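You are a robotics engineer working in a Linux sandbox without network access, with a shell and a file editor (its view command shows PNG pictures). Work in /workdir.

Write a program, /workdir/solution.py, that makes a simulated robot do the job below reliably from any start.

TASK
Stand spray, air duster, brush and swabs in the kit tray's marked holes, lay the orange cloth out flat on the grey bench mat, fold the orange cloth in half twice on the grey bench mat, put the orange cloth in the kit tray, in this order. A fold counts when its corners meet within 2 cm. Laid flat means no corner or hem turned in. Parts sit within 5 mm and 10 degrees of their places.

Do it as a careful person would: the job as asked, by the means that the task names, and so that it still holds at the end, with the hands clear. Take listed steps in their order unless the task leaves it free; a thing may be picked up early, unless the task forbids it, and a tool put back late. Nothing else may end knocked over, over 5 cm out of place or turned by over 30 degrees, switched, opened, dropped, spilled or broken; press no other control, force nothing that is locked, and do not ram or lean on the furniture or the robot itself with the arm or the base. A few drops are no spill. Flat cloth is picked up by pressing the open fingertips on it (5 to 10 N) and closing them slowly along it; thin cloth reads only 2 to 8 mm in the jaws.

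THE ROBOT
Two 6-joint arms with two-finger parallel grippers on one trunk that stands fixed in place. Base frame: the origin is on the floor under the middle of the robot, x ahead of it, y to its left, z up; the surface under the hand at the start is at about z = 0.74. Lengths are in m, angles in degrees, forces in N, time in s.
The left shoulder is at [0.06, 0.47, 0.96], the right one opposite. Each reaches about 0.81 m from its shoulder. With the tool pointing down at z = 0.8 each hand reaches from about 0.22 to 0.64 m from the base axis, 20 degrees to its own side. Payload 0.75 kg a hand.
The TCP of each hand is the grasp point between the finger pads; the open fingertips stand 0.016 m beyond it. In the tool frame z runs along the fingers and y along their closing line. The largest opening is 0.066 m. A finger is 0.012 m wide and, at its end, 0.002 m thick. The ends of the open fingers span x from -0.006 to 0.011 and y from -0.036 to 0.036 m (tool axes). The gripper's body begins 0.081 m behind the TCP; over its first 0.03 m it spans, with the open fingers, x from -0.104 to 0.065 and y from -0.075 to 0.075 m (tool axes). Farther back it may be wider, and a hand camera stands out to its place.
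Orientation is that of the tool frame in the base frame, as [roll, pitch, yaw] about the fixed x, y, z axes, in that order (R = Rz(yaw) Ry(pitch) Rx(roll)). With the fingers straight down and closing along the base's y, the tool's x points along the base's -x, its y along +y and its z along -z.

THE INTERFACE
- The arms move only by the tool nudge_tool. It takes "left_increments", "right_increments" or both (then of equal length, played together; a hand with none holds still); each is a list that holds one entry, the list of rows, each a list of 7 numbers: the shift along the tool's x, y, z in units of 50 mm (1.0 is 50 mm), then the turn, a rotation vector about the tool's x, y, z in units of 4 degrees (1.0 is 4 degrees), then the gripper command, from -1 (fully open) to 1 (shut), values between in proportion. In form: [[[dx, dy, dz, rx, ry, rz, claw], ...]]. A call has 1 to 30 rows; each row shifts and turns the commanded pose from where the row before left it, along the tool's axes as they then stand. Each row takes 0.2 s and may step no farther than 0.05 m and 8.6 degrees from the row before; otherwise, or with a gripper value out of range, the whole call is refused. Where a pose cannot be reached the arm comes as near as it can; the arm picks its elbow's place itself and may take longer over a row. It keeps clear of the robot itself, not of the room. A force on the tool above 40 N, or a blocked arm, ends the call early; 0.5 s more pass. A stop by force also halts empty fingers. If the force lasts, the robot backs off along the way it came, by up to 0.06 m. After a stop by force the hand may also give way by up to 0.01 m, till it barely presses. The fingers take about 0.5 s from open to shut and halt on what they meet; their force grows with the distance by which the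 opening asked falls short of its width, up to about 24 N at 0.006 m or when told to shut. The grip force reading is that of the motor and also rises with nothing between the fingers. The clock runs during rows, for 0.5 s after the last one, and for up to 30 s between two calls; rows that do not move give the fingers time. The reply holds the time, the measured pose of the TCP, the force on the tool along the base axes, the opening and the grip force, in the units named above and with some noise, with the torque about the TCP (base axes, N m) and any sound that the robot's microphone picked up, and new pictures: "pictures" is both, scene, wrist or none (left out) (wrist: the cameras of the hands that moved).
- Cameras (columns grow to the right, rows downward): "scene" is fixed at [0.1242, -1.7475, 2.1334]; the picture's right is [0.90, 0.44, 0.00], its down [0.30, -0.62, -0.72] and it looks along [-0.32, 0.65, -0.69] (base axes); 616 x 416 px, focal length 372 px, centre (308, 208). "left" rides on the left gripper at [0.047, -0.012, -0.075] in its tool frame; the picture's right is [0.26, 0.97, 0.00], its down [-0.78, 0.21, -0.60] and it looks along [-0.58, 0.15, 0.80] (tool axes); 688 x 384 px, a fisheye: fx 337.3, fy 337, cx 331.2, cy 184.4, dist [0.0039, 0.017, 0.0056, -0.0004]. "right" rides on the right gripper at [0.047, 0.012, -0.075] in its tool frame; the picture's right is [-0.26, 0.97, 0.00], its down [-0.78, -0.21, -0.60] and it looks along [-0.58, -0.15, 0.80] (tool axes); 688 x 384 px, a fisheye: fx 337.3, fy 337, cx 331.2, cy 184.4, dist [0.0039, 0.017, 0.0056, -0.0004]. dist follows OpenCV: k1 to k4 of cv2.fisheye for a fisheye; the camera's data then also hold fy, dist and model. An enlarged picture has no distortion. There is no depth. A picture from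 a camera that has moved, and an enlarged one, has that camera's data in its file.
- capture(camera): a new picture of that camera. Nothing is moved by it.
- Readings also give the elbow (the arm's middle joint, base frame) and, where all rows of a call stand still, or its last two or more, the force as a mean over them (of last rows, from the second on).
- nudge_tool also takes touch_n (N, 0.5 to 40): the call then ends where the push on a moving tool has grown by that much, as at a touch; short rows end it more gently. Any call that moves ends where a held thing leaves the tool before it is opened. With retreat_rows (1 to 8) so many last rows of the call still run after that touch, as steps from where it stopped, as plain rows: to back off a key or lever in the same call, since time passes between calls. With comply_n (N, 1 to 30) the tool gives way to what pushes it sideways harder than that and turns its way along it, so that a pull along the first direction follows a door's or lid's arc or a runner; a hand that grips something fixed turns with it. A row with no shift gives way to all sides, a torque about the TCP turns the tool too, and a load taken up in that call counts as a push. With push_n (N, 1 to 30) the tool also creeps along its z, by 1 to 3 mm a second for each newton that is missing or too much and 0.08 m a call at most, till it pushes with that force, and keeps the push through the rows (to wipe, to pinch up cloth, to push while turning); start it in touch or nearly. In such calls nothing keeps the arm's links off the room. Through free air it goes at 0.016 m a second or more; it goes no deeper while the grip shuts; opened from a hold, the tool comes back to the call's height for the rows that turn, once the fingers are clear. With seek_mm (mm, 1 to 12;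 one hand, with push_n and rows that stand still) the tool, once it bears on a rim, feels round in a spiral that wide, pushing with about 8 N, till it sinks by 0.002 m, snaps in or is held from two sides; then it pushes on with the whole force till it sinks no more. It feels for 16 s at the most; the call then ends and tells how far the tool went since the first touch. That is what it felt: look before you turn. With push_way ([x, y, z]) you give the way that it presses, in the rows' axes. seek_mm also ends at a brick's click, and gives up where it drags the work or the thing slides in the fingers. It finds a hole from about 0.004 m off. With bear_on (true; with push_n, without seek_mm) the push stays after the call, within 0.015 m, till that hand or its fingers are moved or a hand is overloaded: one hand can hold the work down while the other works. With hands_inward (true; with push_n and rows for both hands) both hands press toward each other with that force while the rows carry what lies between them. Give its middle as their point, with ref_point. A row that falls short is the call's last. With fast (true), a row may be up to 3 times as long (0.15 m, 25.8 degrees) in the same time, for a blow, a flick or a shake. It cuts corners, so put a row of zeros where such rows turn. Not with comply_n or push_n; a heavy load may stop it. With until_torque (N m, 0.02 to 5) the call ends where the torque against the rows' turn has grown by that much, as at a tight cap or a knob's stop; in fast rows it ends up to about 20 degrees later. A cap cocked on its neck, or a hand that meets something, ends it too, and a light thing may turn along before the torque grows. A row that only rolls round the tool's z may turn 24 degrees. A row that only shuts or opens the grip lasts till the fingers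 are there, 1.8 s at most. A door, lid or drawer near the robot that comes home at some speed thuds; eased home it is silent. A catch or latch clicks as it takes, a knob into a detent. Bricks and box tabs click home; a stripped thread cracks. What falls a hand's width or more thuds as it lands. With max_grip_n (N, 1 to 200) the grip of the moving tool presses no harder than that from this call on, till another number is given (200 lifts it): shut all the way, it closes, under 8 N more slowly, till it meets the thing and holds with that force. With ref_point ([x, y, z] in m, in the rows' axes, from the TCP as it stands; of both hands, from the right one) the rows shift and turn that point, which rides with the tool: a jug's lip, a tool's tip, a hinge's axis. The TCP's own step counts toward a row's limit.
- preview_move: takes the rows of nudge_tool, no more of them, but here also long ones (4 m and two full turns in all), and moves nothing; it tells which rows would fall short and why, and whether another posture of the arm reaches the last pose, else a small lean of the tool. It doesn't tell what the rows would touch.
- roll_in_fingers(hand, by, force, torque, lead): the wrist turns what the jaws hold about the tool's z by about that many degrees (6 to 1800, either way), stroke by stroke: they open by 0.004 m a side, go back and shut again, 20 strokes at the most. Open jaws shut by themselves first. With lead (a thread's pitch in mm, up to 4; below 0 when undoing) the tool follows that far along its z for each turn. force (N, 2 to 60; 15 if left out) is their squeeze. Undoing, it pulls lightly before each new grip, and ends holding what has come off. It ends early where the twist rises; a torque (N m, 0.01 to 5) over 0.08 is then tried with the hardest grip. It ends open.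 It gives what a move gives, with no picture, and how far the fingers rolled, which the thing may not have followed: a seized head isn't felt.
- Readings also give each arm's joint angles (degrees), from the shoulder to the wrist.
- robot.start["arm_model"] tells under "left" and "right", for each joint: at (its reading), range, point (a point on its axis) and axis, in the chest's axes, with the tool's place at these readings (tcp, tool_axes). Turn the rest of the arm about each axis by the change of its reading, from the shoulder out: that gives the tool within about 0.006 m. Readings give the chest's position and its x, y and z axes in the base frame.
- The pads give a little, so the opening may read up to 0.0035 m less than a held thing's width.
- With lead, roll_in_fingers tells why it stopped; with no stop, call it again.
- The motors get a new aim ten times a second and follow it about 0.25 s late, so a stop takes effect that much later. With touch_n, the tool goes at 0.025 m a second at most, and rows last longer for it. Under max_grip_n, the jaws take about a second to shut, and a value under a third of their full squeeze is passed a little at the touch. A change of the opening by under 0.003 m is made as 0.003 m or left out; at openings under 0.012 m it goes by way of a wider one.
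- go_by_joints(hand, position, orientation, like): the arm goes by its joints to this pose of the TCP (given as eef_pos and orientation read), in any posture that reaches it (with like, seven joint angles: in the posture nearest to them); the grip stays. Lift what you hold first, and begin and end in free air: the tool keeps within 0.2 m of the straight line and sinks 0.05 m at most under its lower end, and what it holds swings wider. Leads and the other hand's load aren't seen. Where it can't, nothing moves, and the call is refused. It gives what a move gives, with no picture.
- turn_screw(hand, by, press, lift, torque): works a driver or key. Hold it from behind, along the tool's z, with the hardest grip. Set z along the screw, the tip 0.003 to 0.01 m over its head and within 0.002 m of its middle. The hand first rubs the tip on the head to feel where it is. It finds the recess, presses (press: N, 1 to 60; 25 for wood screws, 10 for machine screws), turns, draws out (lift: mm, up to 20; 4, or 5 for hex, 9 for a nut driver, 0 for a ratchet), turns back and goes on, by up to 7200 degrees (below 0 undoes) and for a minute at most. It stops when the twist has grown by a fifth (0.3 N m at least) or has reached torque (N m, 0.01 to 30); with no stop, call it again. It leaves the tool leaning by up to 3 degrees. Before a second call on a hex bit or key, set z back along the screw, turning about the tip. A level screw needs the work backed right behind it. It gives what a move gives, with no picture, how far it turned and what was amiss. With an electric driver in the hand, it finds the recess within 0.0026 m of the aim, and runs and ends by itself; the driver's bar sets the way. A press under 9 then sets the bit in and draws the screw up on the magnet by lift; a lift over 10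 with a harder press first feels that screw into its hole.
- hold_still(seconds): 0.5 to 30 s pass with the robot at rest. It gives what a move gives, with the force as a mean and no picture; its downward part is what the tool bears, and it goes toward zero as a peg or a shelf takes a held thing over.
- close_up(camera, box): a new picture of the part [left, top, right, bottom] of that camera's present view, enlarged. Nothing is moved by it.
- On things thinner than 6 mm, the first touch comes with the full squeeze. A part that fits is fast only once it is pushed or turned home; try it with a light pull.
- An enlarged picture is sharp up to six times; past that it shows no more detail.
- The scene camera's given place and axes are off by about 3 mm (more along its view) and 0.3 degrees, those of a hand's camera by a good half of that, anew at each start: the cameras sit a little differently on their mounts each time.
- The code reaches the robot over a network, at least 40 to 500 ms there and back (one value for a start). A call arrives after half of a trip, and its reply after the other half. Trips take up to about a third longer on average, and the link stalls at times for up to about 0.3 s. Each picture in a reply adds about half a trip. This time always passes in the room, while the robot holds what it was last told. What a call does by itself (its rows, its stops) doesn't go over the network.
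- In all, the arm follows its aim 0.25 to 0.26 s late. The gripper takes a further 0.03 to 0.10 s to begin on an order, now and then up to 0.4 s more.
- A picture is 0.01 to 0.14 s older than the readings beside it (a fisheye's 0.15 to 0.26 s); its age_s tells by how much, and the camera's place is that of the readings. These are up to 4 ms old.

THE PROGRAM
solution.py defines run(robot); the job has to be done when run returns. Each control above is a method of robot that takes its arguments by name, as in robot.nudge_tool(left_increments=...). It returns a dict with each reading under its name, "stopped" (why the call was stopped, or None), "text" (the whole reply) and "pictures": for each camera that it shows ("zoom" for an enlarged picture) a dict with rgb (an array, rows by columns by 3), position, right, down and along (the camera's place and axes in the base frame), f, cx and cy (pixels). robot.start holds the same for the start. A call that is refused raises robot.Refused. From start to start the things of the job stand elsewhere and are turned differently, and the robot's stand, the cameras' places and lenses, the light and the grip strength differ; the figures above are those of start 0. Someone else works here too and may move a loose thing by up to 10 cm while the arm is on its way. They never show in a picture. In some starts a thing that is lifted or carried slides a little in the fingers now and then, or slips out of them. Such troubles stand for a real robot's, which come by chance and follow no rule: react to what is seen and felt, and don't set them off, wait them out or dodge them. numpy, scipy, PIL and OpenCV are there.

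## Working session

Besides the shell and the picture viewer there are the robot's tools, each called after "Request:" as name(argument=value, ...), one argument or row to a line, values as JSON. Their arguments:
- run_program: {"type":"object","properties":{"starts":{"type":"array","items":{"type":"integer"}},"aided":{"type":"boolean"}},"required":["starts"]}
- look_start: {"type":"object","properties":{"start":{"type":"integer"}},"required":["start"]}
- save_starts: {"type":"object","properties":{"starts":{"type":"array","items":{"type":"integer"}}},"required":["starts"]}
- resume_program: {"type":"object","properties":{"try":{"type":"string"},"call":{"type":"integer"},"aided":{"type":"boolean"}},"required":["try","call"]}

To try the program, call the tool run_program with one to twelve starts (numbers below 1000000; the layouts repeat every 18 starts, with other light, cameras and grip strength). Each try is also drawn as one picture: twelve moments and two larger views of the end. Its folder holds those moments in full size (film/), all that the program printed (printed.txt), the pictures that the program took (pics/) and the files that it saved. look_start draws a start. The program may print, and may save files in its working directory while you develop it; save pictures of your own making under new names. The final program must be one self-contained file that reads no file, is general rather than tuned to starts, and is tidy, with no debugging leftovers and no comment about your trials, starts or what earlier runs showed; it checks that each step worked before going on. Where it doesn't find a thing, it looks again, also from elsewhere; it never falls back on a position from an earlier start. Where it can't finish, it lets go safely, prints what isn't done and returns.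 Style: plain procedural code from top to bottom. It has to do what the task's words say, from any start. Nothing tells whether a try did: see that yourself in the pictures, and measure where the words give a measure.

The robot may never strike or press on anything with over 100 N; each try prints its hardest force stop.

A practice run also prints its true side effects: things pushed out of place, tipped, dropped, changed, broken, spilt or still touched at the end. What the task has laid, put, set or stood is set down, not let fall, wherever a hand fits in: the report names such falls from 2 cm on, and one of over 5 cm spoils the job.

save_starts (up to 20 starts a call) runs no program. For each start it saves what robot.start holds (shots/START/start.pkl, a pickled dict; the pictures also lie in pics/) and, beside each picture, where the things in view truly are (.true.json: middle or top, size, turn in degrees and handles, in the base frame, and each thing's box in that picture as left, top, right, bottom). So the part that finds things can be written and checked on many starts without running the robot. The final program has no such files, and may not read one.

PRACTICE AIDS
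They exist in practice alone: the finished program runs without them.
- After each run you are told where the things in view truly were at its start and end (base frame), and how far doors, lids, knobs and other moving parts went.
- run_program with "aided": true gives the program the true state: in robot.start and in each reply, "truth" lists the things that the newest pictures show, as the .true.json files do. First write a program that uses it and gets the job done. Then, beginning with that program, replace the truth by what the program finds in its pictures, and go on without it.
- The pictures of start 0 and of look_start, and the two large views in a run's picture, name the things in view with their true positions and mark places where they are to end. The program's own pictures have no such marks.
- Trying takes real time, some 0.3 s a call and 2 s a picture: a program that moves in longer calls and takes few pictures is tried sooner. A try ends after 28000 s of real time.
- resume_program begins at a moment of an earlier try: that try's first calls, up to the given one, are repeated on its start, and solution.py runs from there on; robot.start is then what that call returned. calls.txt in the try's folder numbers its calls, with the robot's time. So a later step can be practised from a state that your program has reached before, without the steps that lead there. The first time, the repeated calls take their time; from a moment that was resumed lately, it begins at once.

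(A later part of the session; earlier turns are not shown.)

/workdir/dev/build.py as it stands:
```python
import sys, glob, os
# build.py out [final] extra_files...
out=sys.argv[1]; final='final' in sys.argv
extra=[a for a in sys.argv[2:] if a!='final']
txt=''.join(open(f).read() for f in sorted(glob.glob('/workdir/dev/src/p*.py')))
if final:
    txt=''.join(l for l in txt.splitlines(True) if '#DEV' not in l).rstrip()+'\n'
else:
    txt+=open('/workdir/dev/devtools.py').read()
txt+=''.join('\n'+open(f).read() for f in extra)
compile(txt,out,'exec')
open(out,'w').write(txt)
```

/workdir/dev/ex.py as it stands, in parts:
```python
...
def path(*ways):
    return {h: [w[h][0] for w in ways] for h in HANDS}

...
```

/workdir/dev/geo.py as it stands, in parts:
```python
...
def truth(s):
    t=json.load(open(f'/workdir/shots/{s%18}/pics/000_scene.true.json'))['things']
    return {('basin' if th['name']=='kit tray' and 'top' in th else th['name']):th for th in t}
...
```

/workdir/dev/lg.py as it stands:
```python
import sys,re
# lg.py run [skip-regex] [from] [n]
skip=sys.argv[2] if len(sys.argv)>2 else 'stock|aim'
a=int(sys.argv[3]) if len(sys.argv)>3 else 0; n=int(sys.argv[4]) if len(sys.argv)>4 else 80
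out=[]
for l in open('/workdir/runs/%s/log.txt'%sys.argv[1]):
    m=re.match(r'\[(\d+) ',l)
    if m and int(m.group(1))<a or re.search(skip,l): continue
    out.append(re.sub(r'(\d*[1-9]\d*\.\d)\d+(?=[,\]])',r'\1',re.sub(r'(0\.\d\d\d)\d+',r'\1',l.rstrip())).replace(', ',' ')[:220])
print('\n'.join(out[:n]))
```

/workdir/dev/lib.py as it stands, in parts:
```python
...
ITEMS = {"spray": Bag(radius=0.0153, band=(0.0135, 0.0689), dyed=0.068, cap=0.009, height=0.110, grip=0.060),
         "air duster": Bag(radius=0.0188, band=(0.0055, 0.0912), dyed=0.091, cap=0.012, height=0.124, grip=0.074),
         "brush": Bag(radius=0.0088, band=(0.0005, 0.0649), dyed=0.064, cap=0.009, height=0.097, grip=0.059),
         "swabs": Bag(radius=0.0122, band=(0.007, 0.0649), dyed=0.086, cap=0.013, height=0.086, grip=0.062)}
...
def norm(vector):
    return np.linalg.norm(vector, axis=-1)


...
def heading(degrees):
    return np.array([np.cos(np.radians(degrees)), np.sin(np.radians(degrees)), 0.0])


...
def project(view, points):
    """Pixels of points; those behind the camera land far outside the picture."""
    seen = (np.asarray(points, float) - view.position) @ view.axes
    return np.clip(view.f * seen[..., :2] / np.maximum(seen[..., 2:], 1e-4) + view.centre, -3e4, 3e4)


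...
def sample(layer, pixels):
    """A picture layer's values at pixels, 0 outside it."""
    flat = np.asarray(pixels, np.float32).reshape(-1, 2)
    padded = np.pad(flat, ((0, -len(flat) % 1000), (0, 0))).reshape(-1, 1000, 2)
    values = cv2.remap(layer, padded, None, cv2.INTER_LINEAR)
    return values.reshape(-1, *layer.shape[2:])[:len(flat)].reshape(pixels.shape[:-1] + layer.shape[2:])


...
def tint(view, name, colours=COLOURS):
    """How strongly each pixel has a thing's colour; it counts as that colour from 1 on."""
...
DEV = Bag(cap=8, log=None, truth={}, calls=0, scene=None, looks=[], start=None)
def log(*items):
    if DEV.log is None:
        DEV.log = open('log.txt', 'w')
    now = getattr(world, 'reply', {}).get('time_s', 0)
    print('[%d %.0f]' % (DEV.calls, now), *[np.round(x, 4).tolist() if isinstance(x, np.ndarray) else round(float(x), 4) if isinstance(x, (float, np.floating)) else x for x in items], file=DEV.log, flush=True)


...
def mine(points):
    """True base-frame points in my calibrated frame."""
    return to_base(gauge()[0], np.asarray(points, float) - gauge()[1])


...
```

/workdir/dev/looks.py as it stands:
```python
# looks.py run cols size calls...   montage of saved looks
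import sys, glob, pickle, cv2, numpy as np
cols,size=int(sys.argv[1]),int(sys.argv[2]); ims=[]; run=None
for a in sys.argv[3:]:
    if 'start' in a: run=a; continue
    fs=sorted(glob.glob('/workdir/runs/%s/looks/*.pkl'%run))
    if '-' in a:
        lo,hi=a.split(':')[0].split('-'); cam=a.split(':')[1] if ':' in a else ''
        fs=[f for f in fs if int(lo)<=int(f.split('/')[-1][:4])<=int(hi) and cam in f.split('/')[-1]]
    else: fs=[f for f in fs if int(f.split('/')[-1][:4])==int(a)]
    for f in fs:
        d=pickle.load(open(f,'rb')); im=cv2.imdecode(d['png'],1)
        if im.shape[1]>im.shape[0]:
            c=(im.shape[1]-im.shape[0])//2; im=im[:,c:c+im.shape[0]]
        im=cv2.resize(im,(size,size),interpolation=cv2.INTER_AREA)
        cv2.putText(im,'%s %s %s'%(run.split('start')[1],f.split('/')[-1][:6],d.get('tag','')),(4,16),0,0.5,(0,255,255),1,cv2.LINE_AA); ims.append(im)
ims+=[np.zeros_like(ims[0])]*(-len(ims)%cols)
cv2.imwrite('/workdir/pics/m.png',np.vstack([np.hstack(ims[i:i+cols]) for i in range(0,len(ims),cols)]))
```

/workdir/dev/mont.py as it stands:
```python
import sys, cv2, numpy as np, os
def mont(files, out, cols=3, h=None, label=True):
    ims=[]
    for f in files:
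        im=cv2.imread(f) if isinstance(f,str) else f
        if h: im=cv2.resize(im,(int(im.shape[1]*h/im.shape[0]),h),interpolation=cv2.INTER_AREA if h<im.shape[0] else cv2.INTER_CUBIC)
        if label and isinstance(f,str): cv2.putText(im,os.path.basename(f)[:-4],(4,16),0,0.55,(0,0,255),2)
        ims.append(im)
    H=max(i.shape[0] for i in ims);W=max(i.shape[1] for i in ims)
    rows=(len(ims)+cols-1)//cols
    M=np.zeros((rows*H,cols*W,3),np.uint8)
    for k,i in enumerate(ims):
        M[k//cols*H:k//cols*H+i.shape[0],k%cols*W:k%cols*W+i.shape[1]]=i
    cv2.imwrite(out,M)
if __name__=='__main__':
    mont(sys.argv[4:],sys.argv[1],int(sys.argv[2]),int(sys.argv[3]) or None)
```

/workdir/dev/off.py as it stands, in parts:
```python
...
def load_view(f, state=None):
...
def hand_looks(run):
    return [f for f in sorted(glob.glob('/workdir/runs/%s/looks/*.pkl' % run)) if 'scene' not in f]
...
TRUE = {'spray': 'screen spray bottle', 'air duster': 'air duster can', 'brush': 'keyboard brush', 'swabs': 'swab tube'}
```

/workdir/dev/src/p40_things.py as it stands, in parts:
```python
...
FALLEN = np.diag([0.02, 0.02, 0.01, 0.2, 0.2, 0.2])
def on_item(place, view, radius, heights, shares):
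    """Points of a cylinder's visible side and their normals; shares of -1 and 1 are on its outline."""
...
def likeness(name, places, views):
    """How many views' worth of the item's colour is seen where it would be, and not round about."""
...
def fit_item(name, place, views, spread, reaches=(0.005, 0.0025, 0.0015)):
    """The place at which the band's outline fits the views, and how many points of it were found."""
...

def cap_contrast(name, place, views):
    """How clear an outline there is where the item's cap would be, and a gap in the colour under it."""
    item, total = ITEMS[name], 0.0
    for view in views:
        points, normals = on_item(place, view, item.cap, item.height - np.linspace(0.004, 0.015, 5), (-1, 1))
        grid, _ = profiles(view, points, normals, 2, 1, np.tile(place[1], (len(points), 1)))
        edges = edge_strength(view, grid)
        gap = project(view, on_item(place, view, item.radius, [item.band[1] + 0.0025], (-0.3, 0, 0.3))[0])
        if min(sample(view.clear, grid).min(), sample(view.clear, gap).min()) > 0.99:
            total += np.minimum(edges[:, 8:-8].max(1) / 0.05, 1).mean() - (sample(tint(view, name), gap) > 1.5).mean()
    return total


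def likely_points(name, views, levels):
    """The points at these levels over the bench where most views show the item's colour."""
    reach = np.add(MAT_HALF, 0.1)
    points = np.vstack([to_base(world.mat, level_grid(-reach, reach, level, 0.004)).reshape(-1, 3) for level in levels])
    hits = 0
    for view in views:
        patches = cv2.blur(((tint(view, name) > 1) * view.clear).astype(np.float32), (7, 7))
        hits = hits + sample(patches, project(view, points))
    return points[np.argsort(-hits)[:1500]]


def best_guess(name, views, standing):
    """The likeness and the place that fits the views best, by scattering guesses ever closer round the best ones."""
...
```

Request:
run_program(
  starts=[6,12,14,16],
  aided=true,
)

```text
start 6: the program ran to its end; ended at 767 s after 570 calls; force stops 0; side effects: none; picture: runs/041_start6/film.png
truly, at the start (base frame, m): screen spray bottle middle [0.33, 0.199, 0.795], turned -167.0 degrees; air duster can middle [0.64, 0.088, 0.802], turned -39.0 degrees; keyboard brush middle [0.441, 0.181, 0.788], turned -93.0 degrees; swab tube middle [0.494, 0.214, 0.783], turned 85.0 degrees; orange cloth middle [0.451, -0.015, 0.761], its own corners [[0.361, 0.016, 0.746], [0.441, -0.041, 0.743], [0.429, -0.088, 0.793], [0.532, 0.122, 0.743]], 29% lying open; grey bench mat top [0.534, -0.048, 0.74], turned -90.0 degrees; kit tray top [0.365, -0.29, 0.744], turned -90.0 degrees; kit tray middle [0.405, -0.29, 0.757], turned -90.0 degrees
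truly, at the end (base frame, m): screen spray bottle middle [0.521, -0.212, 0.799], turned 72.0 degrees; air duster can middle [0.522, -0.268, 0.806], turned 154.0 degrees; keyboard brush middle [0.521, -0.323, 0.792], turned -24.0 degrees; swab tube middle [0.521, -0.369, 0.787], turned -66.0 degrees; orange cloth middle [0.451, -0.016, 0.76], its own corners [[0.361, 0.017, 0.745], [0.441, -0.041, 0.743], [0.429, -0.089, 0.786], [0.532, 0.122, 0.743]], 29% lying open; grey bench mat top [0.534, -0.048, 0.74], turned -90.0 degrees; kit tray top [0.365, -0.29, 0.744], turned -90.0 degrees; kit tray middle [0.405, -0.29, 0.757], turned -90.0 degrees; key cap middle [0.325, -0.527, 0.757], turned 0.0 degrees; key cap middle [0.365, -0.527, 0.757], turned -90.0 degrees; key cap middle [0.405, -0.527, 0.757], turned -90.0 degrees; key cap middle [0.445, -0.527, 0.757], turned -90.0 degrees; key cap middle [0.325, -0.565, 0.757], turned -90.0 degrees; key cap middle [0.365, -0.565, 0.757], turned -90.0 degrees; key cap middle [0.485, -0.527, 0.757], turned -90.0 degrees; key cap middle [0.405, -0.565, 0.757], turned 0.0 degrees

start 12: the program ran to its end; ended at 1375 s after 908 calls; force stops 0; side effects: none; picture: runs/041_start12/film.png
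truly, at the start (base frame, m): screen spray bottle middle [0.428, 0.122, 0.795], turned -157.0 degrees; air duster can middle [0.564, 0.149, 0.802], turned 89.0 degrees; keyboard brush middle [0.396, 0.191, 0.788], turned -76.0 degrees; swab tube middle [0.319, 0.071, 0.783], turned 22.0 degrees; orange cloth middle [0.421, -0.092, 0.76], its own corners [[0.321, -0.07, 0.767], [0.424, -0.109, 0.743], [0.498, -0.231, 0.743], [0.48, 0.042, 0.743]], 36% lying open; grey bench mat top [0.534, -0.148, 0.74], turned -90.0 degrees; kit tray top [0.365, -0.39, 0.744], turned -90.0 degrees; kit tray middle [0.405, -0.39, 0.757], turned -90.0 degrees
truly, at the end (base frame, m): screen spray bottle middle [0.484, 0.118, 0.756], turned 179.0 degrees; air duster can middle [0.522, -0.369, 0.806], turned -89.0 degrees; keyboard brush middle [0.522, -0.422, 0.792], turned 49.0 degrees; swab tube middle [0.283, -0.189, 0.753], turned 84.0 degrees; orange cloth middle [0.421, -0.092, 0.76], its own corners [[0.321, -0.07, 0.767], [0.424, -0.109, 0.743], [0.498, -0.231, 0.743], [0.48, 0.042, 0.743]], 36% lying open; grey bench mat top [0.534, -0.148, 0.74], turned -90.0 degrees; kit tray top [0.365, -0.39, 0.744], turned -90.0 degrees; kit tray middle [0.405, -0.39, 0.757], turned -90.0 degrees; key cap middle [0.325, -0.627, 0.757], turned 0.0 degrees; key cap middle [0.365, -0.627, 0.757], turned -90.0 degrees; key cap middle [0.405, -0.627, 0.757], turned -90.0 degrees
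FAILED the spray could not be stood in its hole
FAILED the swabs could not be stood in its hole

start 14: the program ran to its end; ended at 828 s after 499 calls; force stops 0; side effects: none; picture: runs/041_start14/film.png
truly, at the start (base frame, m): screen spray bottle middle [0.51, 0.263, 0.795], turned 1.0 degrees; air duster can middle [0.292, 0.101, 0.802], turned -144.0 degrees; keyboard brush middle [0.217, 0.145, 0.788], turned -67.0 degrees; swab tube middle [0.383, 0.123, 0.783], turned -39.0 degrees; orange cloth middle [0.465, -0.02, 0.761], its own corners [[0.369, 0.032, 0.758], [0.451, -0.04, 0.743], [0.503, -0.17, 0.743], [0.545, 0.113, 0.743]], 36% lying open; grey bench mat top [0.484, -0.048, 0.74], turned -90.0 degrees; kit tray top [0.315, -0.29, 0.744], turned -90.0 degrees; kit tray middle [0.355, -0.29, 0.757], turned -90.0 degrees
truly, at the end (base frame, m): screen spray bottle middle [0.47, -0.212, 0.799], turned 39.0 degrees; air duster can middle [0.471, -0.267, 0.806], turned -78.0 degrees; keyboard brush middle [0.472, -0.321, 0.792], turned -168.0 degrees; swab tube middle [0.472, -0.37, 0.787], turned 31.0 degrees; orange cloth middle [0.461, -0.015, 0.757], its own corners [[0.368, 0.065, 0.748], [0.451, -0.04, 0.743], [0.503, -0.171, 0.743], [0.545, 0.113, 0.743]], 40% lying open; grey bench mat top [0.484, -0.048, 0.74], turned -90.0 degrees; kit tray top [0.315, -0.29, 0.744], turned -90.0 degrees; kit tray middle [0.355, -0.29, 0.757], turned -90.0 degrees; key cap middle [0.315, -0.527, 0.757], turned -90.0 degrees; key cap middle [0.355, -0.527, 0.757], turned -90.0 degrees; key cap middle [0.275, -0.527, 0.757], turned 0.0 degrees; key cap middle [0.395, -0.527, 0.757], turned -90.0 degrees; key cap middle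 [0.435, -0.527, 0.757], turned -90.0 degrees; key cap middle [0.315, -0.565, 0.757], turned -90.0 degrees; key cap middle [0.355, -0.565, 0.757], turned 0.0 degrees; key cap middle [0.275, -0.565, 0.757], turned -90.0 degrees

start 16: the program ran to its end; ended at 1244 s after 875 calls; force stops 0; side effects: none; picture: runs/041_start16/film.png
truly, at the start (base frame, m): screen spray bottle middle [0.397, 0.301, 0.795], turned -101.0 degrees; air duster can middle [0.396, 0.239, 0.802], turned 99.0 degrees; keyboard brush middle [0.376, 0.172, 0.788], turned -50.0 degrees; swab tube middle [0.233, 0.231, 0.783], turned 39.0 degrees; orange cloth middle [0.414, 0.042, 0.759], its own corners [[0.312, 0.064, 0.768], [0.415, 0.025, 0.743], [0.481, -0.082, 0.745], [0.461, 0.175, 0.743]], 35% lying open; grey bench mat top [0.484, 0.002, 0.74], turned -90.0 degrees; kit tray top [0.315, -0.24, 0.744], turned -90.0 degrees; kit tray middle [0.355, -0.24, 0.757], turned -90.0 degrees; key cap middle [0.315, -0.477, 0.757], turned -90.0 degrees; key cap middle [0.355, -0.477, 0.757], turned -90.0 degrees; key cap middle [0.275, -0.477, 0.757], turned 0.0 degrees; key cap middle [0.395, -0.477, 0.757], turned -90.0 degrees
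truly, at the end (base frame, m): screen spray bottle middle [0.47, -0.163, 0.799], turned -113.0 degrees; air duster can middle [0.472, -0.217, 0.806], turned 123.0 degrees; keyboard brush middle [0.278, -0.055, 0.749], turned 163.0 degrees; swab tube middle [0.472, -0.319, 0.787], turned 10.0 degrees; orange cloth middle [0.416, 0.043, 0.757], its own corners [[0.313, 0.073, 0.772], [0.415, 0.025, 0.743], [0.481, -0.082, 0.743], [0.463, 0.178, 0.743]], 35% lying open; grey bench mat top [0.484, 0.002, 0.74], turned -90.0 degrees; kit tray top [0.315, -0.24, 0.744], turned -90.0 degrees; kit tray middle [0.355, -0.24, 0.757], turned -90.0 degrees; key cap middle [0.315, -0.477, 0.757], turned -90.0 degrees; key cap middle [0.275, -0.477, 0.757], turned 0.0 degrees; key cap middle [0.355, -0.477, 0.757], turned -90.0 degrees; key cap middle [0.395, -0.477, 0.757], turned -90.0 degrees; key cap middle [0.315, -0.515, 0.757], turned -90.0 degrees; key cap middle [0.435, -0.477, 0.757], turned -90.0 degrees; key cap middle [0.275, -0.515, 0.757], turned -90.0 degrees; key cap middle [0.355, -0.515, 0.757], turned 0.0 degrees
FAILED the brush could not be stood in its hole
```

```bash
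cd /workdir; cp runs/041_start*/cal.pkl /tmp/ 2>/dev/null; for s in 6 12 14 16; do [ -f runs/041_start$s/cal.pkl ] && cp runs/041_start$s/cal.pkl dev/cache/$s.pkl; echo "== $s"; grep -E "DROPPED|DONE|FAILED| plan |sabot" runs/041_start$s/log.txt | sed 's/np.float64//g; s/array//g; s/air duster/air/' | awk '{ if ($3=="plan") printf "%s:%s%s%s ", substr($1,2), substr($5,1,1), substr($6,1,1), $7; else print "\n" substr($0,1,130)}' | grep -v '^$'; done
```

```text
== 6
[50 71] DROPPED spray [0.2736, 0.1984, 0.756] 90 (([-0.2745, -1.7767, -0.545 ]), (90.22571864661374))
50:lF90 89:lF-42 113:lF45 136:rT27 
[172 237] DONE spray
[201 278] DROPPED air [0.3079, -0.0131, 0.759] 90 (([ 0.4728, -1.1153,  0.4948]), (89.47712169280564))
201:rF-42 224:rT27 
[255 344] DONE air
[283 380] DROPPED brush [0.2856, 0.1202, 0.749] 90 (([ 0.8948, -0.3198, -0.138 ]), (89.33817031236116))
283:lF90 309:lF45 335:rT27 368:rF45 395:rT27 
[433 583] DONE brush
[461 620] DROPPED swabs [0.3462, 0.0915, 0.753] 90 (([ 0.9925, -1.5954,  0.6667]), (89.44605749503532))
461:lF75 498:lF-42 515:lF45 535:rT27 
[569 764] DONE swabs
== 12
[28 41] DROPPED spray [0.4868, 0.1202, 0.756] 90 (([-2.7466, -0.2671, 39.0085]), (0.0022497478295016578))
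28:rT45 39:rT45 50:rT45 61:rT45 72:rT45 83:rT45 94:rT45 105:rT45 116:rT45 127:rT45 138:rT45 149:rT45 
[160 266] FAILED the spray could not be stood in its hole
[198 336] DROPPED air [0.3205, 0.338, 0.759] 90 (([0.7779, 1.2112, 1.3928]), (90.37832554518647))
198:lF45 224:rT27 
[263 425] DONE air
[291 469] DROPPED brush [0.3196, 0.264, 0.749] 90 (([ 0.4121, -0.3882,  1.8388]), (87.63295709703142))
291:lF45 319:rT27 
[359 564] DONE brush
[387 611] DROPPED swabs [0.3092, -0.1611, 0.753] 90 (([-0.673 , -0.6204, -1.1893]), (89.8787483330436))
387:rF-75 404:rF90 446:rF90 488:rF90 530:rF90 572:rF90 614:rF90 656:rF90 707:rF90 756:rF90 805:rF90 854:rF90 
[903 1362] FAILED the swabs could not be stood in its hole
== 14
[58 104] DROPPED spray [0.3881, 0.1054, 0.756] 90 (([-0.4814, -0.214 , -1.4865]), (90.07399634599838))
58:lF-90 105:rF61 131:rT27 
[167 270] DONE spray
[202 334] DROPPED air [0.2547, -0.0103, 0.759] 90 (([ 0.0498, -0.926 ,  0.0401]), (89.71702409368915))
202:lF90 251:lF-42 272:rT27 
[308 516] DONE air
[344 588] DROPPED brush [0.3316, 0.0071, 0.749] 90 (([-0.0457,  1.02  , -2.1022]), (89.10981592265118))
344:rF54 371:rT27 
[407 681] DONE brush
[435 732] DROPPED swabs [0.3499, -0.0308, 0.753] 90 (([ 0.7439, -1.8178,  0.2959]), (88.82650789876924))
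435:rF-42 465:rT27 
[498 825] DONE swabs
== 16
[50 75] DROPPED spray [0.2803, -0.0914, 0.756] 90 (([-0.3529,  0.441 , -0.0876]), (89.41753839315533))
50:lF-75 89:lF-75 130:lF-75 166:lF-42 190:rT27 
[229 302] DONE spray
[258 340] DROPPED air [0.3786, 0.2451, 0.759] 90 (([-0.9921, -0.7625,  2.1323]), (90.81930654726554))
258:lF105 300:lF45 324:rT27 
[362 479] DONE air
[404 539] DROPPED brush [0.4935, 0.0736, 0.754] 91 (([-31.329 ,   9.1515,   2.0151]), (85.80371615442284))
404:lF-42 436:lF45 460:rT27 478:rF27 501:lF27 526:rT27 544:lF27 572:rT27 590:lF27 614:lF27 638:lF27 662:rF27 
[700 970] FAILED the brush could not be stood in its hole
[740 1036] DROPPED swabs [0.3419, 0.1829, 0.753] 90 (([ 0.4409, -1.1104, -0.8349]), (88.42932745593755))
740:lF45 764:lF45 788:lF-42 812:rF-42 840:rT27 
[874 1242] DONE swabs
```

```bash
cd /workdir && python3 dev/lg.py 041_start12 'TEXT' 20 16; echo ...; python3 dev/lg.py 041_start12 'TEXT|find|fingers' 387 34; echo; python3 dev/lg.py 041_start16 'find' 390 62
```

```text
[28 41] find air duster 2.6667 2.6667 [-0.003 0.005 1.0]
[28 41] stock air duster (array([0.567 0.151 0.74  ]) array([-0.000 -0.      1.    ]))
[28 41] find brush 2.2158 2.2256 [0.007 0.003 1.0]
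[28 41] stock brush (array([0.399 0.193 0.74  ]) array([-0.      0.000  1.    ]))
[28 41] find spray 1.6555 1.825 [0.132 0.149 0.979]
[28 41] stock spray (array([0.484 0.119 0.74  ]) array([0. 0. 1.]))
[28 41] find swabs 1.7721 1.8917 [0.000 -0.093 0.995]
[28 41] stock swabs (array([0.322 0.072 0.74  ]) array([-0.     -0.000  1.    ]))
[28 41] DROPPED spray [0.486 0.120 0.756] 90 (array([-2.7 -0.267 39.0]) np.float64(0.002))
[28 41] plan spray right True 45 [54.2 44.9 0.002]
[31 50] aim spray 4 0.291 [-2.1 0.341 0.001] [-0.0 -0.0 0.0]
[39 60] find air duster 2.0 2.0 [-0.000 0.003 1.0]
[39 60] stock air duster (array([0.568 0.151 0.74  ]) array([-0.000  0.      1.    ]))
[39 60] find brush 2.0872 2.0783 [-0.055 0.027 0.998]
[39 60] stock brush (array([0.399 0.193 0.74  ]) array([0.000 0.000 1.    ]))
[39 60] find spray 1.6145 1.7417 [0.079 0.150 0.985]
...
[387 611] stock swabs (array([ 0.348 -0.177  0.751]) array([-0.926  0.375  0.002]))
[387 611] DROPPED swabs [0.309 -0.161 0.753] 90 (array([-0.673  -0.620 -1.1]) np.float64(89.8787483330436))
[387 611] plan swabs right False -75 [-22.0 14.8 -0.0]
[390 619] aim swabs 38 1.0 [-4.6 2.0 5.1] [0.004 0.001 0.078]
[398 629] stock spray (array([0.484 0.12   0.74  ]) array([0. 0. 1.]))
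[404 642] stock swabs (array([ 0.348 -0.177  0.751]) array([-0.926  0.377 -0.002]))
[404 642] plan swabs right False 90 [157.8 -0.131 0.0]
[407 647] aim swabs 38 1.0 [1.6 -0.968 11.2] [0.006 -0.004 -0.122]
[409 649] aim swabs 36 1.0 [-0.234 0.118 -1.7] [0.004 -0.002 -0.101]
[413 656] gripped swabs 0.023 26.6 [2.1 -0.307 6.2]
[415 658] hold swabs [-0.601 0.375 4.8] [-0.200 -0.557 -2.9]
[415 658] spot [0.330 -0.194 0.752] 171.074 [-88.9 13.9 0.0]
[417 660] hold swabs [-0.723 0.005 1.1] [-0.029 0.209 -0.748]
[432 675] lowered [329.7 -193.9 755.1] [7.1 -1.9 8.9] [-1.2 -1.3 4.5] 3.7
[440 688] stock spray (array([0.483 0.120 0.74  ]) array([0. 0. 1.]))
[446 700] stock swabs (array([ 0.328 -0.193  0.752]) array([-0.989  0.146  -0.000]))
[446 700] plan swabs right False 90 [171.6 -0.030 0.0]
[449 706] aim swabs 38 1.0 [2.0 -0.537 11.6] [0.009 0.003 -0.130]
[451 708] aim swabs 36 1.0 [-0.410 0.187 -3.4] [0.004 0.001 -0.094]
[455 714] gripped swabs 0.023 26.8 [-0.691 -1.9 4.8]
[457 716] hold swabs [-0.951 0.397 2.9] [-0.179 -0.612 -2.8]
[457 716] spot [0.330 -0.194 0.752] 171.074 [-88.9 13.9 0.0]
[459 718] hold swabs [-0.102 -0.276 0.464] [-0.008 0.245 -0.168]
[474 733] lowered [329.3 -194.4 755.2] [6.8 -1.8 9.0] [-1.2 -0.3 4.9] 4.2
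[482 747] stock spray (array([0.483 0.120 0.74  ]) array([0. 0. 1.]))
[488 759] stock swabs (array([ 0.327 -0.193  0.752]) array([-0.989  0.145  0.008]))
[488 759] plan swabs right False 90 [171.6 0.499 0.0]
[491 765] aim swabs 39 1.0 [2.4 -0.448 11.2] [0.008 0.003 -0.136]
[493 767] aim swabs 38 1.0 [-0.285 -0.017 -2.8] [0.005 0.004 -0.106]
[497 773] gripped swabs 0.023 26.1 [-1.1 -2.2 4.5]
[499 775] hold swabs [-1.1 0.376 4.6] [-0.212 -0.533 -2.8]
[499 775] spot [0.330 -0.194 0.752] 171.074 [-88.9 13.9 0.0]
[501 776] hold swabs [-0.190 0.006 0.048] [-0.007 -0.138 -0.173]
[516 792] lowered [330.4 -193.1 755.7] [6.8 -1.2 9.5] [-1.2 -1.1 4.4] 4.2

[404 539] stock brush (array([0.508 0.070 0.752]) array([-0.962  0.262  0.073]))
[404 539] stock swabs (array([0.234 0.231 0.74  ]) array([0.000 0.000 1.    ]))
[404 539] DROPPED brush [0.493 0.073 0.754] 91 (array([-31.329    9.1   2.0]) np.float64(85.80371615442284))
[404 539] plan brush left False -42 [-15.2 43.8 -0.0]
[407 548] aim brush 29 0.404 [4.3 0.114 -0.676] [-0.006 -0.014 -0.076]
[409 549] aim brush 13 -0.029 [-8.9 1.0 5.0] [-0.002 -0.003 -0.119]
[417 558] stock brush None
[417 558] stock swabs (array([0.233 0.231 0.74  ]) array([0.     0.000 1.    ]))
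[436 589] stock brush (array([0.509  0.069 0.752]) array([-0.966  0.251  0.043]))
[436 589] stock swabs (array([0.234 0.231 0.74  ]) array([0.     0.000 1.    ]))
[436 589] plan brush left False 45 [-194.5 -42.5 0.0]
[440 603] aim brush 38 0.945 [0.054 -2.1 -2.5] [-0.001 -0.000 -0.063]
[442 605] aim brush 33 0.729 [-0.360 -0.205 1.2] [-0.000 0.000 -0.041]
[446 611] gripped brush 0.016 30.2 [2.2 -0.961 6.2]
[448 612] fingers 1.405 -0.002 -0.025 0.0 33
[448 612] hold brush [1.5 0.863 0.504] [1.0 1.2 -1.0]
[448 612] spot [0.294 0.001 0.74] -93.4018 [0.0 0.0 0.0]
[450 618] fingers 1.3254 -0.002 0.0 0.0 28
[450 618] hold brush [0.076 -1.3 1.1] [0.435 -0.126 -0.441]
[458 626] lowered [295.7 -7.1 773.3] [3.5 -21.0 34.8] [-3.3 2.3 24.9] 23.8
[460 630] plan brush right True 27 [93.0 27.0 -0.0]
[464 637] aim brush 16 0.187 [0.988 10.1 0.0] [0.0 -0.0 -0.0]
[478 657] stock brush (array([0.296 0.002 0.794]) array([0.003 0.007 1.    ]))
[478 657] stock swabs (array([0.233 0.231 0.74  ]) array([0.000 0.000 1.    ]))
[478 657] plan brush right False 27 [63.1 26.5 0.0]
[481 664] aim brush 24 0.633 [0.53 0.541 -1.3] [0.000 -0.014 -0.0]
[483 665] aim brush 21 0.687 [0.340 -0.035 -0.191] [-0.033 -0.048 -0.001]
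[487 671] gripped brush 0.0 24.8 [0.078 0.456 0.507]
[501 691] stock brush (array([0.297 0.003 0.773]) array([-0.003  0.002   1.    ]))
[501 691] stock swabs (array([0.234 0.232 0.74  ]) array([0.000 0.     1.    ]))
[501 691] plan brush left False 27 [-62.0 27.1 0.123]
[505 701] aim brush 34 0.458 [-1.0 -0.472 1.9] [0.000 0.008 -0.0]
[507 702] aim brush 30 0.566 [0.625 0.224 0.049] [0.010 -0.010 -0.0]
[511 708] gripped brush 0.016 32.9 [1.9 -0.972 0.179]
[513 710] fingers 1.1721 0.005 0.025 0.025 32
[513 710] hold brush [-0.385 -1.5 -6.2] [-3.1 2.4 1.8]
[513 710] spot [0.294 0.001 0.74] -123.4018 [0.0 0.0 0.0]
[515 713] fingers 1.3523 -0.001 0.0 0.025 35
[515 713] hold brush [1.3 0.106 6.7] [2.3 -0.811 -1.3]
[524 721] lowered [295.7 -7.1 771.4] [2.5 -21.1 34.4] [-1.9 -0.1 24.1] 23.6
[526 724] plan brush right True 27 [123.0 27.0 0.0]
[530 732] aim brush 15 0.187 [-2.6 9.5 -0.0] [0.000 0.0 -0.0]
[544 754] stock brush (array([ 0.295 -0.002   0.774]) array([-0.002  0.001  1.    ]))
[544 754] stock swabs (array([0.234 0.231 0.74  ]) array([0.000 0.000 1.    ]))
[544 754] plan brush left False 27 [-57.1 27.1 0.077]
[548 764] aim brush 32 0.620 [-0.254 -0.082 0.847] [0.002 0.005 -0.0]
[550 766] aim brush 34 0.512 [-0.113 0.136 0.698] [-0.006 0.010 -0.000]
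[554 771] gripped brush 0.016 31.3 [2.0 -1.0 0.085]
[556 773] fingers 1.157 -0.014 -0.15 -0.025 33
[556 773] hold brush [-2.2 0.295 4.3] [3.1 -0.377 -1.4]
[556 773] spot [0.294 0.001 0.74] -63.4018 [0.0 0.0 0.0]
[558 774] fingers 1.1427 0.006 0.0 0.0 32
[558 774] hold brush [1.5 -0.679 -8.2] [-6.3 1.3 3.1]
[570 785] lowered [297.2 -6.6 768.2] [14.8 -20.5 35.7] [-0.2 2.9 25.9] 25.5
[572 789] plan brush right True 27 [32.8 27.0 0.0]
[576 796] aim brush 0 -0.333 [0.0 0.0 0.0] [0.0 0.0 0.0]
[590 815] stock brush (array([0.293 0.000 0.799 ]) array([0.002 0.029 0.999]))
[590 815] stock swabs (array([0.234 0.231 0.74  ]) array([0.000 0.     1.    ]))
[590 815] plan brush left False 27 [-65.1 28.4 -0.959]
[594 825] aim brush 20 0.483 [1.8 -2.7 7.3] [-0.067 0.092 -0.009]
[596 827] aim brush 21 0.429 [0.368 -0.365 -6.0] [-0.070 0.081 -0.008]
[600 832] gripped brush 0.0 25.7 [-0.318 -0.317 1.4]
```

```bash
cd /workdir && ls runs/041_start16/looks | awk '$0>"0395" && $0<"0466"' | tr '\n' ' '; python3 dev/looks.py 5 310 041_start12 24-28 31 041_start16 400-404 409 442 450 464
```

```text
0396_left.pkl 0397_right.pkl 0400_left.pkl 0402_left.pkl 0404_left.pkl 0407_left.pkl 0409_left.pkl 0413_left.pkl 0414_right.pkl 0416_left.pkl 0417_right.pkl 0419_left.pkl 0420_right.pkl 0422_left.pkl 0423_right.pkl 0425_left.pkl 0426_right.pkl 0428_left.pkl 0429_right.pkl 0432_left.pkl 0434_left.pkl 0436_left.pkl 0440_left.pkl 0442_left.pkl 0448_left.pkl 0450_left.pkl 0464_right.pkl 
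```

View /workdir/pics/m.png

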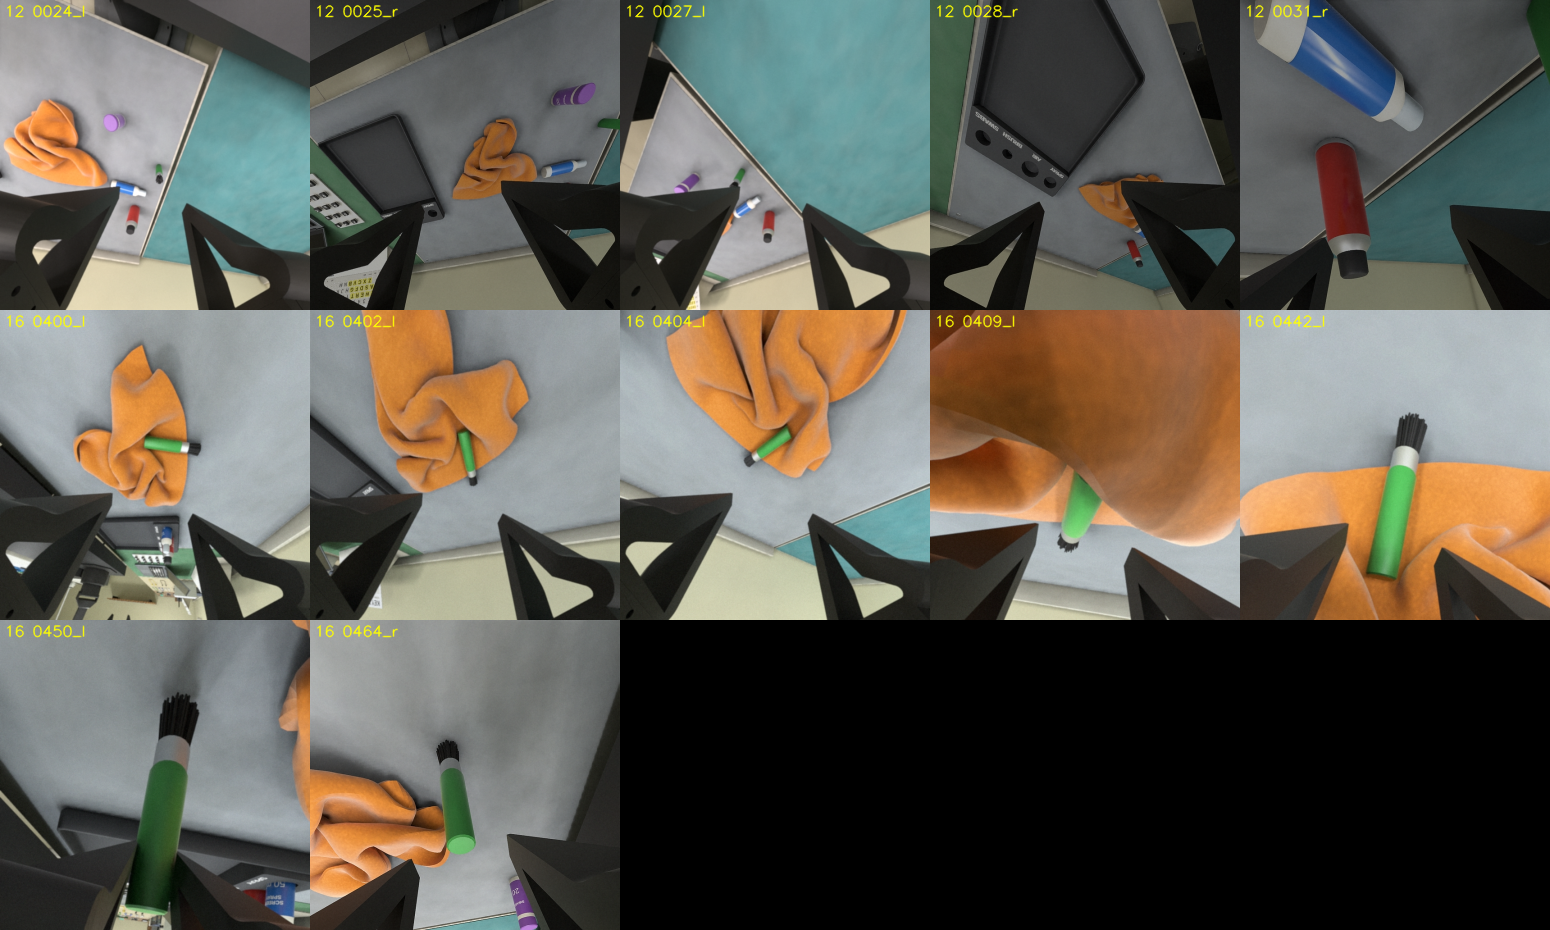

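```bash
cd /workdir && python3 - <<'E'
p='/workdir/dev/src/p40_things.py'; s=open(p).read()
a=s.index('def cap_contrast('); b=s.index('def likely_points(')
s=s[:a]+'''def cap_contrast(name, place, views):
    """How much the item's cap, where it would be, differs from what is to both sides of it and from the item's band."""
    item, total = ITEMS[name], 0.0
    heights = item.height - np.linspace(0.004, 0.016, 5)
    for view in views:
        layers = np.dstack([view.light, view.blueness, view.greenness])
        parts = [project(view, on_item(place, view, radius, heights, [share])[0])
                 for radius, share in ((item.cap, -0.4), (item.cap, 0.4), (item.cap + 0.004, -1), (item.cap + 0.004, 1))]
        gap = project(view, on_item(place, view, item.radius, [item.band[1] + 0.0025], (-0.3, 0, 0.3))[0])
        if sample(view.clear, np.vstack([*parts, gap])).min() > 0.99:
            first, second, *beside = (sample(layers, pixels).mean(0) for pixels in parts)
            total += min(norm((first + second) / 2 - beside).min(), 0.6) - (sample(tint(view, name), gap) > 1.5).mean()
    return total


'''+s[b:]
open(p,'w').write(s)
E
cat > dev/an30.py <<'E'
from off import *
import re
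for s in (6,12,14,16):
    run='041_start%d'%s
    for l in open('/workdir/runs/%s/log.txt'%run):
        m=re.match(r'\[(\d+) \d+\] DROPPED (.*?) \[',l)
        if not m: continue
        n,name=int(m.group(1)),m.group(2)
        fs=[f for f in hand_looks(run) if int(os.path.basename(f)[:4])<=n]
        V=[]
        for f in fs[::-1]:
            v=load_view(f)
            if v.f>450: break
            V.append(v)
        v=load_view(fs[-1]); t=DEV.truth[TRUE[name]]; item=ITEMS[name]
        res=[]
        for W in (V[::-1][:4],V):
            up,_=best_guess(name,W,True); fr,(foot,axis)=best_guess(name,W,False)
            g=[fit_item(name,p,W,FALLEN) for p in ((foot,axis),(foot+(item.band[0]+item.dyed)*axis,-axis))]
            g.sort(key=lambda q: norm(q[0][0]+q[0][1]*item.height/2-mine(t['centre'])) - 0.0001*q[1])
            res.append('n%d up %.2f free %.2f tilt %2.0f err %2.0f cnt %d/%d cap %.2f/%.2f'%(len(W),up,fr,np.degrees(np.arccos(axis[2])),1000*norm(g[0][0][0]+g[0][0][1]*item.height/2-mine(t['centre'])),g[0][1],g[1][1],cap_contrast(name,g[0][0],W),cap_contrast(name,g[1][0],W)))
        print(s,name[:5],*res,sep=' | ')
        if s==12 and name=='spray':
            c=mine(t['centre']); print([round(float(likeness(name,(c-heading(a)*.055,heading(a)),V)),2) for a in range(0,360,15)], [round(v.f) for v in V])
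E
cd dev && python3 an30.py
```

```text
6 | spray | n4 up 1.27 free 2.00 tilt 90 err  2 cnt 80/79 cap 0.87/0.12 | n7 up 3.22 free 5.00 tilt 90 err  2 cnt 199/199 cap 2.03/0.17
6 | air d | n4 up 1.65 free 2.00 tilt 90 err  2 cnt 79/79 cap 1.04/0.11 | n7 up 2.96 free 5.00 tilt 90 err  1 cnt 200/200 cap 2.53/0.20
6 | brush | n4 up 0.58 free 3.00 tilt 90 err  1 cnt 119/119 cap 1.74/0.08 | n7 up 1.94 free 6.00 tilt 89 err  1 cnt 238/238 cap 3.41/0.11
6 | swabs | n4 up 0.93 free 2.00 tilt 89 err  2 cnt 83/59 cap 0.82/-0.49 | n7 up 2.38 free 5.00 tilt 88 err  2 cnt 201/154 cap 2.10/-1.72
12 | spray | n4 up 1.66 free 1.82 tilt 11 err 17 cnt 32/31 cap -0.21/-0.95 | n4 up 1.66 free 1.82 tilt 11 err 17 cnt 32/31 cap -0.21/-0.95
[0.35, 0.32, 0.5, 0.46, 0.51, 1.02, 1.46, 1.3, 0.52, 0.16, -0.04, -0.13, -0.14, 0.11, 0.0, 0.18, 0.23, 0.52, 0.7, 0.81, 0.41, 0.33, 0.35, 0.36] [273, 273, 273, 273]
12 | air d | n4 up 1.43 free 2.00 tilt 89 err  3 cnt 80/80 cap 1.19/0.18 | n10 up 2.83 free 5.45 tilt 88 err  2 cnt 220/220 cap 2.66/0.42
12 | brush | n4 up 1.34 free 2.00 tilt 90 err  1 cnt 79/79 cap 1.03/0.01 | n7 up 2.79 free 5.00 tilt 89 err  2 cnt 199/199 cap 2.69/0.04
12 | swabs | n4 up 0.90 free 2.67 tilt 89 err  2 cnt 100/75 cap 0.85/-0.62 | n7 up 1.71 free 5.67 tilt 90 err  1 cnt 220/163 cap 2.17/-1.55
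14 | spray | n4 up 1.16 free 2.00 tilt 90 err  2 cnt 79/79 cap 0.81/0.00 | n10 up 4.35 free 8.00 tilt 88 err  2 cnt 306/308 cap 3.14/0.18
14 | air d | n4 up 1.34 free 2.00 tilt 90 err  1 cnt 75/77 cap 0.00/0.02 | n10 up 3.14 free 6.79 tilt 88 err  1 cnt 240/240 cap 1.12/0.17
14 | brush | n4 up 0.85 free 2.00 tilt 90 err  2 cnt 76/76 cap 0.85/0.01 | n10 up 2.25 free 6.67 tilt 90 err  3 cnt 235/235 cap 1.81/0.09
14 | swabs | n4 up 0.93 free 2.00 tilt 89 err  4 cnt 79/63 cap 0.91/0.48 | n7 up 2.36 free 4.84 tilt 87 err  2 cnt 198/150 cap 2.27/0.40
16 | spray | n4 up 1.18 free 2.75 tilt 90 err  2 cnt 98/98 cap 1.08/0.49 | n7 up 2.98 free 5.75 tilt 89 err  1 cnt 217/219 cap 2.34/0.72
16 | air d | n4 up 1.20 free 2.00 tilt 89 err  5 cnt 79/79 cap 0.98/0.06 | n7 up 3.17 free 5.00 tilt 88 err  2 cnt 197/198 cap 2.51/0.13
16 | brush | n4 up 0.30 free 0.36 tilt 36 err 38 cnt 16/17 cap 0.00/0.00 | n15 up 0.83 free 2.92 tilt 81 err  3 cnt 195/195 cap 3.51/1.09
16 | swabs | n4 up 0.98 free 2.67 tilt 89 err  5 cnt 93/85 cap 0.13/-1.06 | n10 up 2.35 free 7.14 tilt 87 err  2 cnt 265/227 cap 2.79/-2.72
```

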